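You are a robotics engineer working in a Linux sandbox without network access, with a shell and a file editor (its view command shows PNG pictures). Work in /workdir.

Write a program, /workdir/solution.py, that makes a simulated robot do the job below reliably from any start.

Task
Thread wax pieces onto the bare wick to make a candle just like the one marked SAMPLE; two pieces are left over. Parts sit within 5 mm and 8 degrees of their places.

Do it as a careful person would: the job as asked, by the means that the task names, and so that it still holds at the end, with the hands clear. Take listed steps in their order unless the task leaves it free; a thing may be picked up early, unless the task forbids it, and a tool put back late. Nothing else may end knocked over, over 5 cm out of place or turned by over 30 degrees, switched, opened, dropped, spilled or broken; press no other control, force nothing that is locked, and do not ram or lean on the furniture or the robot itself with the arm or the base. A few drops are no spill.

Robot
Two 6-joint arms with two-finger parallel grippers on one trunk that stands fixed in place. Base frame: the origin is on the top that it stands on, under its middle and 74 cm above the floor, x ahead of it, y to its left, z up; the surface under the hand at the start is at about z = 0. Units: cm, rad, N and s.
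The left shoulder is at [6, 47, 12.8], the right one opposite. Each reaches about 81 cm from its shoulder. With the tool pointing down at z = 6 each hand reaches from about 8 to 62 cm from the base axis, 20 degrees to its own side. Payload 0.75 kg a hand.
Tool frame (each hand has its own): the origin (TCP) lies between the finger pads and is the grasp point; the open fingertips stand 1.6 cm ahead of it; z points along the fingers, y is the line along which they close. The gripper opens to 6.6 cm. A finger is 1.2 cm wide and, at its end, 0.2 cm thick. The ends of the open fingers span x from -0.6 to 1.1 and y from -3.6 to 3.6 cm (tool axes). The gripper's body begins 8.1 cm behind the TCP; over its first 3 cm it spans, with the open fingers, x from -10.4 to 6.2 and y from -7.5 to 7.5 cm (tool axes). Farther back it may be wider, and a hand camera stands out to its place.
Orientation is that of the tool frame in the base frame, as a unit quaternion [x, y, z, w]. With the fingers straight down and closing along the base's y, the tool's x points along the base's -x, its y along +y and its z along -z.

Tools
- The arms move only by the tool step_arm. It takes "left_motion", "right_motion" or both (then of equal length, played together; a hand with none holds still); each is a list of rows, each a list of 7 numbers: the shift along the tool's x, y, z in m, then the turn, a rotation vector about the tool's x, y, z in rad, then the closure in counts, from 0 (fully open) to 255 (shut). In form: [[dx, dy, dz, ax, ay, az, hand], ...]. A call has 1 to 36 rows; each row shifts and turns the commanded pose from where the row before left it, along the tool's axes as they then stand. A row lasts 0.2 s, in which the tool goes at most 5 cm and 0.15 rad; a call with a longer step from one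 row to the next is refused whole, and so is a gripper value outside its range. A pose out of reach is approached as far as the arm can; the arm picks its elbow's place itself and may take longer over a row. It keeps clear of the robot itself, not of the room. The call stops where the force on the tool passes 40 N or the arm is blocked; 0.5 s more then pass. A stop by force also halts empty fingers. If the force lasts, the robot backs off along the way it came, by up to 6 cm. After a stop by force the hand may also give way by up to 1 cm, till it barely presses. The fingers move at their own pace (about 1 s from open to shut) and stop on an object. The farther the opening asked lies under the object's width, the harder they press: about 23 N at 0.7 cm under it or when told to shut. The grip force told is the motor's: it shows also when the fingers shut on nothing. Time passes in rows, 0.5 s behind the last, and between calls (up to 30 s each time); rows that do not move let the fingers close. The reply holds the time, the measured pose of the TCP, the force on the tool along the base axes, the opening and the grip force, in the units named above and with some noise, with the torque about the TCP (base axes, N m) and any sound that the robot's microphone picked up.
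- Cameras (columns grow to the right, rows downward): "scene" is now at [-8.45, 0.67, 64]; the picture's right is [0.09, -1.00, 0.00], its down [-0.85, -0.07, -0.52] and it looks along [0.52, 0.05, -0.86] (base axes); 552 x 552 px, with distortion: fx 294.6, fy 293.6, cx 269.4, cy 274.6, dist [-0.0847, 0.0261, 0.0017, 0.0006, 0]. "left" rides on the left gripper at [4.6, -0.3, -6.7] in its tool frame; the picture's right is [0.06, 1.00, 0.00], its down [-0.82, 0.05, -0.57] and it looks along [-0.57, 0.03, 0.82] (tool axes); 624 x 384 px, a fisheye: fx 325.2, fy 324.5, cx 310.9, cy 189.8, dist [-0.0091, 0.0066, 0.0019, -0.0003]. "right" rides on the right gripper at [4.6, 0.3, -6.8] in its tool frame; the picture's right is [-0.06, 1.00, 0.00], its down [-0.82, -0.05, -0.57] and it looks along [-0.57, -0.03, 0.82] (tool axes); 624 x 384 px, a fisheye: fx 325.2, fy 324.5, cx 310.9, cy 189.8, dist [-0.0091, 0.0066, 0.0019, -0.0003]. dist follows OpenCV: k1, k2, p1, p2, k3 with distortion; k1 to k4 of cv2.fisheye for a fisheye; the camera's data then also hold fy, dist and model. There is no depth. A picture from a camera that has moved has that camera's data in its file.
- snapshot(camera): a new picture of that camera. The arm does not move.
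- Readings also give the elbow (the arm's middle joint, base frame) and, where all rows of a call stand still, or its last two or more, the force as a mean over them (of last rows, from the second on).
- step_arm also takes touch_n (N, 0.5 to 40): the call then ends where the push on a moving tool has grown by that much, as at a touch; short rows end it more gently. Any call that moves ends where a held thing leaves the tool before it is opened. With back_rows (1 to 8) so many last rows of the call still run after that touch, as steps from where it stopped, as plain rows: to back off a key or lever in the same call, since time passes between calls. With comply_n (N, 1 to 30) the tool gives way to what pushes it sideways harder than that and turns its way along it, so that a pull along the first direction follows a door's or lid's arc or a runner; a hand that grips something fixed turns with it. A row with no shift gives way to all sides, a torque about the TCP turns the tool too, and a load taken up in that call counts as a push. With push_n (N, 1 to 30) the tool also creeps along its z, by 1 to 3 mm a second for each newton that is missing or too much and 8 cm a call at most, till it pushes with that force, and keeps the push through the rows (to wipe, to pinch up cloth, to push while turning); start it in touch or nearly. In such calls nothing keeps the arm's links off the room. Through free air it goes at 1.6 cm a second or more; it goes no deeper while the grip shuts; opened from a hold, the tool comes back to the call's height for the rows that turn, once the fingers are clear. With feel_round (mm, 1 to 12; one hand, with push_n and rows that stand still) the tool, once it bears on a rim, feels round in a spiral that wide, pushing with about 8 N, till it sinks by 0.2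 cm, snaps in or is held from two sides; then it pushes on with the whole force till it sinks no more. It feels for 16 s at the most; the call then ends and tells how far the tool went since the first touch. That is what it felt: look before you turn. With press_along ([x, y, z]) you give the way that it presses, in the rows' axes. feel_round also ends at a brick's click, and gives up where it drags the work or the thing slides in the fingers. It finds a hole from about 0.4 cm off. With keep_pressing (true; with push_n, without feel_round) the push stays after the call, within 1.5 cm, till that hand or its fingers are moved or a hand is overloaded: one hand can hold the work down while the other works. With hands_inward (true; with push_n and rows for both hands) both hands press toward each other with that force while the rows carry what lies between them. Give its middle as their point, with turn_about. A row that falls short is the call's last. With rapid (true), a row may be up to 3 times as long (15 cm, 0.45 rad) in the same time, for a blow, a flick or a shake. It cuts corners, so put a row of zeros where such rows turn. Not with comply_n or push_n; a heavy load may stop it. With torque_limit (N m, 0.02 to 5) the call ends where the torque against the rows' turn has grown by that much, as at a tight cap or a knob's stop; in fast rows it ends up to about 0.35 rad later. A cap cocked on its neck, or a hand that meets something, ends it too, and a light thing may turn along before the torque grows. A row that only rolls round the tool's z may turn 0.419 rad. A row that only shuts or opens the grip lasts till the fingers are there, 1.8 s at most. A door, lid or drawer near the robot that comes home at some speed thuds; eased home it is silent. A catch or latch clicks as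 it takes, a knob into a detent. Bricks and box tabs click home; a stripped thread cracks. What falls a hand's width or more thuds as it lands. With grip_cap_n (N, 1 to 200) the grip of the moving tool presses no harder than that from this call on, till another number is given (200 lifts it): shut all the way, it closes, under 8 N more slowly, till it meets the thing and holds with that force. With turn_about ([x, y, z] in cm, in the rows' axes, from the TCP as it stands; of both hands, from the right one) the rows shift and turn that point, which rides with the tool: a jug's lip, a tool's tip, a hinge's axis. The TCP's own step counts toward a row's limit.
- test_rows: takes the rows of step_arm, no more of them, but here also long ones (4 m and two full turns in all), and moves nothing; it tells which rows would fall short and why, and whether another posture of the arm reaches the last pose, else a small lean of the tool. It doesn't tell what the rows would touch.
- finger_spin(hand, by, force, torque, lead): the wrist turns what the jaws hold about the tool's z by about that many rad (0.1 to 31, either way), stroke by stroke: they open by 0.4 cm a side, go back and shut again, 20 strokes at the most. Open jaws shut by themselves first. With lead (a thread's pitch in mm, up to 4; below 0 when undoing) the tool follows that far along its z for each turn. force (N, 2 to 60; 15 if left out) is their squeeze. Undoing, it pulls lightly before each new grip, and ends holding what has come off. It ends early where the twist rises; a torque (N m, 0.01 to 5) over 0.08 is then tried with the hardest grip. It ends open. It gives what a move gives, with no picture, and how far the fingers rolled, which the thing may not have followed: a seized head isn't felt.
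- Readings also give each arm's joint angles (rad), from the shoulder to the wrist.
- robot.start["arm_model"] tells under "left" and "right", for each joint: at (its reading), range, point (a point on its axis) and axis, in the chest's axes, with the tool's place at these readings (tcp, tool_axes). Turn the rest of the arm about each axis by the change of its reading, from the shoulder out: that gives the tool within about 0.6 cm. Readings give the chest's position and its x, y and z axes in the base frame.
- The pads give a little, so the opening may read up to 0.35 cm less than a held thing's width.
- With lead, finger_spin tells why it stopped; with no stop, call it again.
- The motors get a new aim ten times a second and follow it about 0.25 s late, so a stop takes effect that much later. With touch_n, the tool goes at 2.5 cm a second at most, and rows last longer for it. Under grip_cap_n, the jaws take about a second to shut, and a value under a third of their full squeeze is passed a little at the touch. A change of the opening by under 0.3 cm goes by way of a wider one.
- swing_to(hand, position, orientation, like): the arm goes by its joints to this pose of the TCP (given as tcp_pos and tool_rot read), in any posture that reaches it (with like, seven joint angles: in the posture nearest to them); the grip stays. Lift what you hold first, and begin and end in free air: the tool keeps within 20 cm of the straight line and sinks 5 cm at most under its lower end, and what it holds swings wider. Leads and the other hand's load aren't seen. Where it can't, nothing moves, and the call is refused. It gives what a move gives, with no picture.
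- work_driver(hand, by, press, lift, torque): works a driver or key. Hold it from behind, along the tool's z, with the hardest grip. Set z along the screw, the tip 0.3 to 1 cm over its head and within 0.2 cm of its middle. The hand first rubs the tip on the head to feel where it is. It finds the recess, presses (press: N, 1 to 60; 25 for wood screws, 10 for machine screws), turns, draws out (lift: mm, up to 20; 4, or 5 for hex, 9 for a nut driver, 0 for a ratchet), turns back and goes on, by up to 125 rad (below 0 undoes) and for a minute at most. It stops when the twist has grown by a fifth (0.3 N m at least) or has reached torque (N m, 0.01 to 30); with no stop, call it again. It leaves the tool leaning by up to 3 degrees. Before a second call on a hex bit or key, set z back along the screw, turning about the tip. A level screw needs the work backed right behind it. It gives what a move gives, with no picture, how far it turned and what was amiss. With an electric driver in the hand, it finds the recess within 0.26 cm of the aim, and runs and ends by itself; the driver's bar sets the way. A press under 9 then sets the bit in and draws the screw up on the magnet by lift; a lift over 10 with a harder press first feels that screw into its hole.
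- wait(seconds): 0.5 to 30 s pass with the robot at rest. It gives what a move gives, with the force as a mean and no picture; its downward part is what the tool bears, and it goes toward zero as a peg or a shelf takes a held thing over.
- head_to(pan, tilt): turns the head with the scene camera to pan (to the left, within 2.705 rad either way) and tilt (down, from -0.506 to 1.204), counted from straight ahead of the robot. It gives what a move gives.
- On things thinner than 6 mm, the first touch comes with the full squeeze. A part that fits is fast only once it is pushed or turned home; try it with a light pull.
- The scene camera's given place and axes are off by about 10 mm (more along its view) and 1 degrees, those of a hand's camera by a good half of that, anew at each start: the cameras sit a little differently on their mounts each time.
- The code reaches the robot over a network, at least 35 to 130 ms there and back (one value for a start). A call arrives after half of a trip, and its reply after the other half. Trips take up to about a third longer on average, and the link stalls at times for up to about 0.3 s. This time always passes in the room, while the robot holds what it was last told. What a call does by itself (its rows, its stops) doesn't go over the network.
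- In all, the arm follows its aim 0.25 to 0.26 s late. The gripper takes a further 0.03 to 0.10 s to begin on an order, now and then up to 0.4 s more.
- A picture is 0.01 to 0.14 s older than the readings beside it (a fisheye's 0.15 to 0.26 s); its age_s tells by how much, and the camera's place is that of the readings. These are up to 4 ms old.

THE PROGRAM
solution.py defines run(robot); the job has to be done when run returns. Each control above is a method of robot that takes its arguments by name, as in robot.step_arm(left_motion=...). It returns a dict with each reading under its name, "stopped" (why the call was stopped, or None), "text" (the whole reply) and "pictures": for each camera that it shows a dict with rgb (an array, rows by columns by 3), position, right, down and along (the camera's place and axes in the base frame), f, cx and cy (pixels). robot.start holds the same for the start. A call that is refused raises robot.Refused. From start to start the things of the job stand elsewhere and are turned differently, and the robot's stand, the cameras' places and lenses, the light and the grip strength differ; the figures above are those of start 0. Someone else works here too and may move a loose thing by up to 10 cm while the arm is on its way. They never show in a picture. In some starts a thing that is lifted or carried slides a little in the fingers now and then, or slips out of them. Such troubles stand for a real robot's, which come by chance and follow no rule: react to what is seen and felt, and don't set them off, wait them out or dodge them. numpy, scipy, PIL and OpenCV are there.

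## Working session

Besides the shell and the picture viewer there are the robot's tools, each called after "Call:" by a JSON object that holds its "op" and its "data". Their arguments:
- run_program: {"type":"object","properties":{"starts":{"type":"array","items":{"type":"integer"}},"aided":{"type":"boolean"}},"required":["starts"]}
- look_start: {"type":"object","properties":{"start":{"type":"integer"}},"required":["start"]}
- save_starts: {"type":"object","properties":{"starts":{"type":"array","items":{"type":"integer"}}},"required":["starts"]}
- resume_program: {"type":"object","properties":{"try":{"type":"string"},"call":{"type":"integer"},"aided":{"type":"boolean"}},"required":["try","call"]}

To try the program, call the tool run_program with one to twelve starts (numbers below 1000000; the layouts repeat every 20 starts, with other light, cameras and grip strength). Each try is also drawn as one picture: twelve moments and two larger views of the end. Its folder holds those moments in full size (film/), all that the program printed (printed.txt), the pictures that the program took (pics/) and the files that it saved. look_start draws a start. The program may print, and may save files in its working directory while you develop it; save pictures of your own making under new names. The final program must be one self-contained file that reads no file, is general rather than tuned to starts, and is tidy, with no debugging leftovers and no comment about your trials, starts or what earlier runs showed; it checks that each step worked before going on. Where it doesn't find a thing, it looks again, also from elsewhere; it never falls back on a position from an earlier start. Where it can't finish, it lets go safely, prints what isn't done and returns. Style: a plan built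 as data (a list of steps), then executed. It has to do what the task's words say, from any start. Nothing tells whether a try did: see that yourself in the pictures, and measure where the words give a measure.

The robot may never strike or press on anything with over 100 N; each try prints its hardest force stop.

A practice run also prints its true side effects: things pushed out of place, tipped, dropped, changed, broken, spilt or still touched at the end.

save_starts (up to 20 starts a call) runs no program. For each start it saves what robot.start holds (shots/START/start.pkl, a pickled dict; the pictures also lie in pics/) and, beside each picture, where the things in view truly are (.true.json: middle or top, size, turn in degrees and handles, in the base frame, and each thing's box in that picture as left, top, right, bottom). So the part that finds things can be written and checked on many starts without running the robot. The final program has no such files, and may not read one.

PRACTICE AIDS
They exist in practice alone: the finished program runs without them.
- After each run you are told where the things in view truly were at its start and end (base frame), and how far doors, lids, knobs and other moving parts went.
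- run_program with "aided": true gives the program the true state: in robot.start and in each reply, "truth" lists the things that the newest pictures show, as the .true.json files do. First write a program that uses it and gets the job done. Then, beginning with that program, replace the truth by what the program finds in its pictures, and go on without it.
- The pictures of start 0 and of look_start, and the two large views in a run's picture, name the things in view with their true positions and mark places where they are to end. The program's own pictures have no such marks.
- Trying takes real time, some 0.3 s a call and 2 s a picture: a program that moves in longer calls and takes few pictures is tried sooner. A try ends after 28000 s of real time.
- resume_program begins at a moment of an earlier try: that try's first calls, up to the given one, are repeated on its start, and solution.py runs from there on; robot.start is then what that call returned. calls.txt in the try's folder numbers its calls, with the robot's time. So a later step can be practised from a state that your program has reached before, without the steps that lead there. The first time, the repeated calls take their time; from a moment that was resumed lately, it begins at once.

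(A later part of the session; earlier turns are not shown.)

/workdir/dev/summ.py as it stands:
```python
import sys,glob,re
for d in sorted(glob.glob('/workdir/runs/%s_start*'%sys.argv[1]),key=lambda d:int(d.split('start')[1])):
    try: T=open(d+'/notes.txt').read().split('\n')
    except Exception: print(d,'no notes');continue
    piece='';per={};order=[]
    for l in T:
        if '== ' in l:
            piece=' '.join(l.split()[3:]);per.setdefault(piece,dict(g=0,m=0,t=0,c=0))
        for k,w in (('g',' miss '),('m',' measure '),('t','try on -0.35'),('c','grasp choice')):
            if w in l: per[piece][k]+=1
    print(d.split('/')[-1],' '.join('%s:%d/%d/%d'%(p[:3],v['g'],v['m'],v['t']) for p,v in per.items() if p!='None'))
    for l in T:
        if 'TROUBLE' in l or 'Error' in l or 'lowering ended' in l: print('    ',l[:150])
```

```bash
cd /workdir; python3 dev/summ.py 011
```

```text
011_start1 blu:1/6/1 whi:1/5/1 pin:1/5/1 yel:1/6/1 gre:1/6/1 pur:1/5/1 ora:1/4/1 red:1/5/1
      282 TROUBLE reach_for the orange small disc is not where it was
011_start3 blu:1/4/1 whi:1/4/1 pin:1/10/1 yel:1/6/1 gre:1/5/1 pur:1/4/1 ora:1/11/1 red:1/10/1
011_start5 blu:1/4/1 whi:1/4/1 pin:0/0/0
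       94 TROUBLE reach_for the pink disc is not where it was
      108 TROUBLE reach_for no hand gets at the pink disc
      121 TROUBLE reach_for no hand gets at the pink disc
      134 TROUBLE reach_for no hand gets at the pink disc
      147 TROUBLE reach_for no hand gets at the pink disc
      160 TROUBLE reach_for no hand gets at the pink disc
      173 TROUBLE reach_for no hand gets at the pink disc
      186 TROUBLE reach_for no hand gets at the pink disc
011_start6 blu:1/5/1 whi:1/5/1 pin:1/4/1 yel:2/6/1 gre:1/4/1 pur:1/6/1 ora:1/5/1 red:1/6/1
        5 TROUBLE find_wick_dish no upright wick shows on the dish
011_start8 blu:1/11/2 whi:1/5/1
       50 TROUBLE thread the watching camera does not find the blue disc
      112 TROUBLE thread the left arm fell short (held back)
      136 TROUBLE let_go the left arm fell short (held back)
      149 TROUBLE reach_for the white bead is not where it was
      154 TROUBLE reach_for the white bead is not where it was
      159 TROUBLE reach_for the white bead is not where it was
      164 TROUBLE reach_for the white bead is not where it was
      169 TROUBLE reach_for the white bead is not where it was
      174 TROUBLE reach_for the white bead is not where it was
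011_start9 blu:1/4/1 whi:2/4/1 pin:1/4/1 yel:1/5/1 gre:2/4/1 pur:1/5/1 ora:1/4/1 red:2/8/1
      255 TROUBLE reach_for the orange small disc is not where it was
011_start10 blu:1/5/1 whi:1/7/1 pin:1/5/1 yel:1/5/1 gre:1/5/1 pur:1/4/1 ora:1/4/1 red:1/4/1
      156 TROUBLE reach_for the yellow bead is not where it was
      170 TROUBLE reach_for the yellow bead is not where it was
      299 TROUBLE reach_for the orange small disc is not where it was
011_start11 blu:1/4/1 whi:1/5/1 pin:1/4/1 yel:1/5/1 gre:1/5/1 pur:1/4/1 ora:1/4/1 red:1/4/1
      140 TROUBLE thread no upright wick shows on the dish
      166   lowering ended the right arm fell short (stopped in row 10 (right hand): the force on the tool changed by as much as was asked; the commanded p
```

```bash
cd /workdir; sed -n '/== find pink/,$p' runs/011_start5/notes.txt | head -26 | cut -c1-150; echo; awk '$1>=30 && $1<=52 || $1>=96 && $1<=150' runs/011_start8/notes.txt | grep -v -e "come down" -e survey | cut -c1-165
```

```text
  87 == find pink disc
  88 dishes [49.99 -0.63  1.25] [25.15  4.66  1.25]
  88 survey ['green disc [19. 24.]', 'green bead [ 21. -22.]', 'orange small disc [ 22. -34.]', 'pink disc [27. 42.]', 'purple bead [ 42. -24.]', 'red
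  88 == reach_for pink disc
  88   grasp choice left cost 2.29 swing -75.00 lean 28.00
  89   travel left [26.76 48.38 10.49] gap 5.97 1
  91   piece 0.96 0.92 1.00 [25.57 43.42  0.07] [ 0.01 -0.05  1.  ]
  91   grasp choice left cost 1.44 swing -78.59 lean 28.00
  94   piece 0.21 0.57 0.00 [23.01 43.53  0.71] [-0.51  0.01  0.86]
  94 TROUBLE reach_for the pink disc is not where it was
  94 == get_clear pink disc
  94   travel left [32. 42. 28.] gap 3.76 1
  95 == find pink disc
  96 dishes [50.   -0.62  1.25] [25.15  4.66  1.25]
  96 survey ['green disc [19. 24.]', 'green bead [ 21. -22.]', 'orange small disc [ 22. -34.]', 'pink disc [18. 43.]', 'purple bead [ 42. -24.]', 'red
  96 == reach_for pink disc
  96   grasp choice left cost 11.62 swing 135.00 lean 46.00
  97   grasp choice left cost 11.62 swing -135.00 lean 46.00
  98   grasp choice left cost 12.07 swing 135.00 lean 37.00
  99   grasp choice left cost 12.07 swing -135.00 lean 37.00
 100   grasp choice left cost 16.22 swing -135.00 lean 28.00
 101   grasp choice left cost 16.22 swing 135.00 lean 28.00
 102   grasp choice left cost 20.50 swing -120.00 lean 46.00
 103   grasp choice left cost 20.50 swing 120.00 lean 46.00
 104   grasp choice left cost 21.59 swing 120.00 lean 37.00
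 105   grasp choice left cost 21.59 swing -120.00 lean 37.00

  30 == thread blue disc
  31   dish 0.82 0.98 [29.37  4.53  1.44] [-0.05 -0.11  0.99] wick 0.75
  32   held 0.71 0.91 1.00 [0.55 0.03 0.94] [-0.49 -0.01 -0.87] 5.30
  33   measure 0.60 0.90 0.87 wick 0.61 0.56 rough [1.56 2.88 3.42] aside [0.23 0.03] gap 5.15 tilt -0.79 tip [29.07  4.7  16.59]
  38   held 0.86 0.93 1.00 [0.52 0.02 0.99] [-0.48 -0.   -0.88] 5.30
  39   measure 0.69 0.92 0.81 wick 0.59 0.48 rough [ 1.48  2.55 -0.93] aside [ 0.15 -0.16] gap 1.37 tilt 0.21 tip [29.08  4.61 16.16]
  43   held 0.70 0.93 1.00 [0.52 0.02 0.98] [-0.48 -0.01 -0.88] 5.30
  44   measure 0.71 0.93 0.76 wick 0.60 0.44 rough [ 1.37  2.63 -1.63] aside [ 0.12 -0.01] gap 0.69 tilt 1.07 tip [29.01  4.54 16.19]
  46   held 0.76 0.92 1.00 [0.53 0.02 0.96] [-0.48 -0.   -0.88] 5.30
  47   measure 0.74 0.94 0.59 wick 0.53 0.54 rough [ 2.01  3.47 -3.67] aside [ 0.28 -0.12] gap -0.30 tilt 2.08 tip [28.88  4.66 16.1 ]
  47   try on -0.35 gap -0.30 turned 0.13
  49   held 0.89 0.91 1.00 [0.53 0.02 0.99] [-0.48  0.   -0.88] 5.30
  50   measure 0.24 0.65 0.56 wick 0.57 0.60 rough [-1.31 -1.88  1.68] aside [-0.17  0.72] gap -0.72 tilt 2.70 tip [29.37  3.78 15.65]
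  50 TROUBLE thread the watching camera does not find the blue disc
  50 == get_clear blue disc
  51   travel right [ 32. -42.  28.] gap 9.23 1
  52   travel left [32. 42. 28.] gap 2.33 1
  96   piece 0.94 0.93 1.00 [ 5.01 28.62  0.99] [-0.01 -0.    1.  ]
 100   piece 0.89 0.92 1.00 [ 5.02 28.49  1.03] [-0.03 -0.    1.  ]
 100   miss 0.07 0.16 0.02
 100 == take white bead
 103   held 0.77 0.95 1.00 [0.52 0.05 1.06] [-0.49  0.02 -0.87] 4.31
 103 == carry white bead
 103   heading 5 depth 13.75 fall 1.15
 103   travel left [29.01  4.64 23.53] gap 4.61 1
 104   travel right [23.04 -9.05 29.  ] gap 4.00 1
 105 == thread white bead
 106   dish 0.82 0.96 [29.72  4.39  1.4 ] [-0.07 -0.14  0.99] wick 0.78
 107   held 0.76 0.92 1.00 [0.57 0.02 1.  ] [-0.51  0.   -0.86] 4.31
 108   measure 0.58 0.87 0.60 wick 0.51 0.47 rough [0.29 2.19 4.53] aside [-0.63  0.33] gap 5.67 tilt -1.48 tip [29.48  4.37 16.22]
 112 TROUBLE thread the left arm fell short (held back)
 112 == get_clear white bead
 113   travel right [ 32. -42.  28.] gap 6.36 1
 114   travel left [32. 42. 28.] gap 3.47 1
 116   held 0.78 0.95 1.00 [0.57 0.04 0.89] [-0.53 -0.04 -0.85] 4.32
 116   heading 5 depth 13.60 fall 1.30
 116 == find white bead
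 117 dishes [49.68 -0.11  1.25] [29.51  4.47  1.25]
 117 == carry white bead
 117   heading 5 depth 13.60 fall 1.30
 117   travel left [29.12  4.61 23.41] gap 4.56 1
 118   travel right [18.73 -6.12 29.  ] gap 4.85 1
 119 == thread white bead
 120   dish 0.81 0.96 [29.59  4.49  1.61] [-0.02 -0.04  1.  ] wick 0.76
 121   held 0.86 0.90 1.00 [0.55 0.03 0.92] [-0.53 -0.04 -0.85] 4.32
 122   measure 0.93 0.96 0.23 wick 0.63 0.62 rough [0.86 1.38 0.44] aside [0.3 0.8] gap 0.99 tilt 0.86 tip [29.3   4.34 17.6 ]
 126   held 0.75 0.86 1.00 [0.55 0.02 0.93] [-0.52 -0.03 -0.85] 4.32
 127   measure 1.00 0.97 0.55 wick 0.60 0.61 rough [0.37 0.23 0.31] aside [ 0.07 -0.08] gap 0.62 tilt 2.47 tip [29.27  4.22 17.65]
 129   held 0.75 0.86 1.00 [0.56 0.03 0.92] [-0.54 -0.04 -0.84] 4.32
 130   measure 0.79 0.96 0.87 wick 0.62 0.66 rough [ 0.04  0.13 -0.35] aside [-0.01  0.06] gap -0.29 tilt 0.23 tip [29.32  4.23 17.6 ]
 130   try on -0.35 gap -0.29 turned 1.09
 132   held 0.84 0.87 1.00 [0.55 0.03 0.94] [-0.53 -0.04 -0.85] 4.32
 133   measure 0.74 0.97 0.96 wick 0.62 0.67 rough [-0.03  0.13 -1.34] aside [-0.03  0.09] gap -1.31 tilt 0.61 tip [29.3   4.22 17.56]
 133   try on -1.20 gap -1.31 turned 0.50
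 134 == let_go white bead
 136 TROUBLE let_go the left arm fell short (held back)
 136 == get_clear white bead
 136   travel right [ 32. -42.  28.] gap 6.47 1
 137   travel left [32. 42. 28.] gap 4.40 1
 138 == find white bead
 138   travel left [21.75 18.23 15.5 ] gap 14.75 1
 140   read left ['blue disc'] 0.90
 140   travel left [17.54 14.87 15.5 ] gap 13.33 1
 142   read left [] 0.00
 142   travel left [26.85 19.96 15.5 ] gap 13.73 1
 144   read left ['blue disc'] 0.96
 144   travel left [32. 42. 28.] gap 14.75 1
 146 dishes [49.68 -0.14  1.25] [29.49  4.5   1.25]
 146 == reach_for white bead
 146   grasp choice left cost 3.67 swing 30.00 lean 46.00
 147   travel left [-13.58  18.85  10.31] gap 10.17 1
 149   piece 0.23 1.00 0.00 [-15.53   6.3    1.4 ] [-0.22 -0.39  0.89]
 149 TROUBLE reach_for the white bead is not where it was
 149 == get_clear white bead
 149   travel left [32. 42. 28.] gap 10.17 1
 150 == find white bead
```

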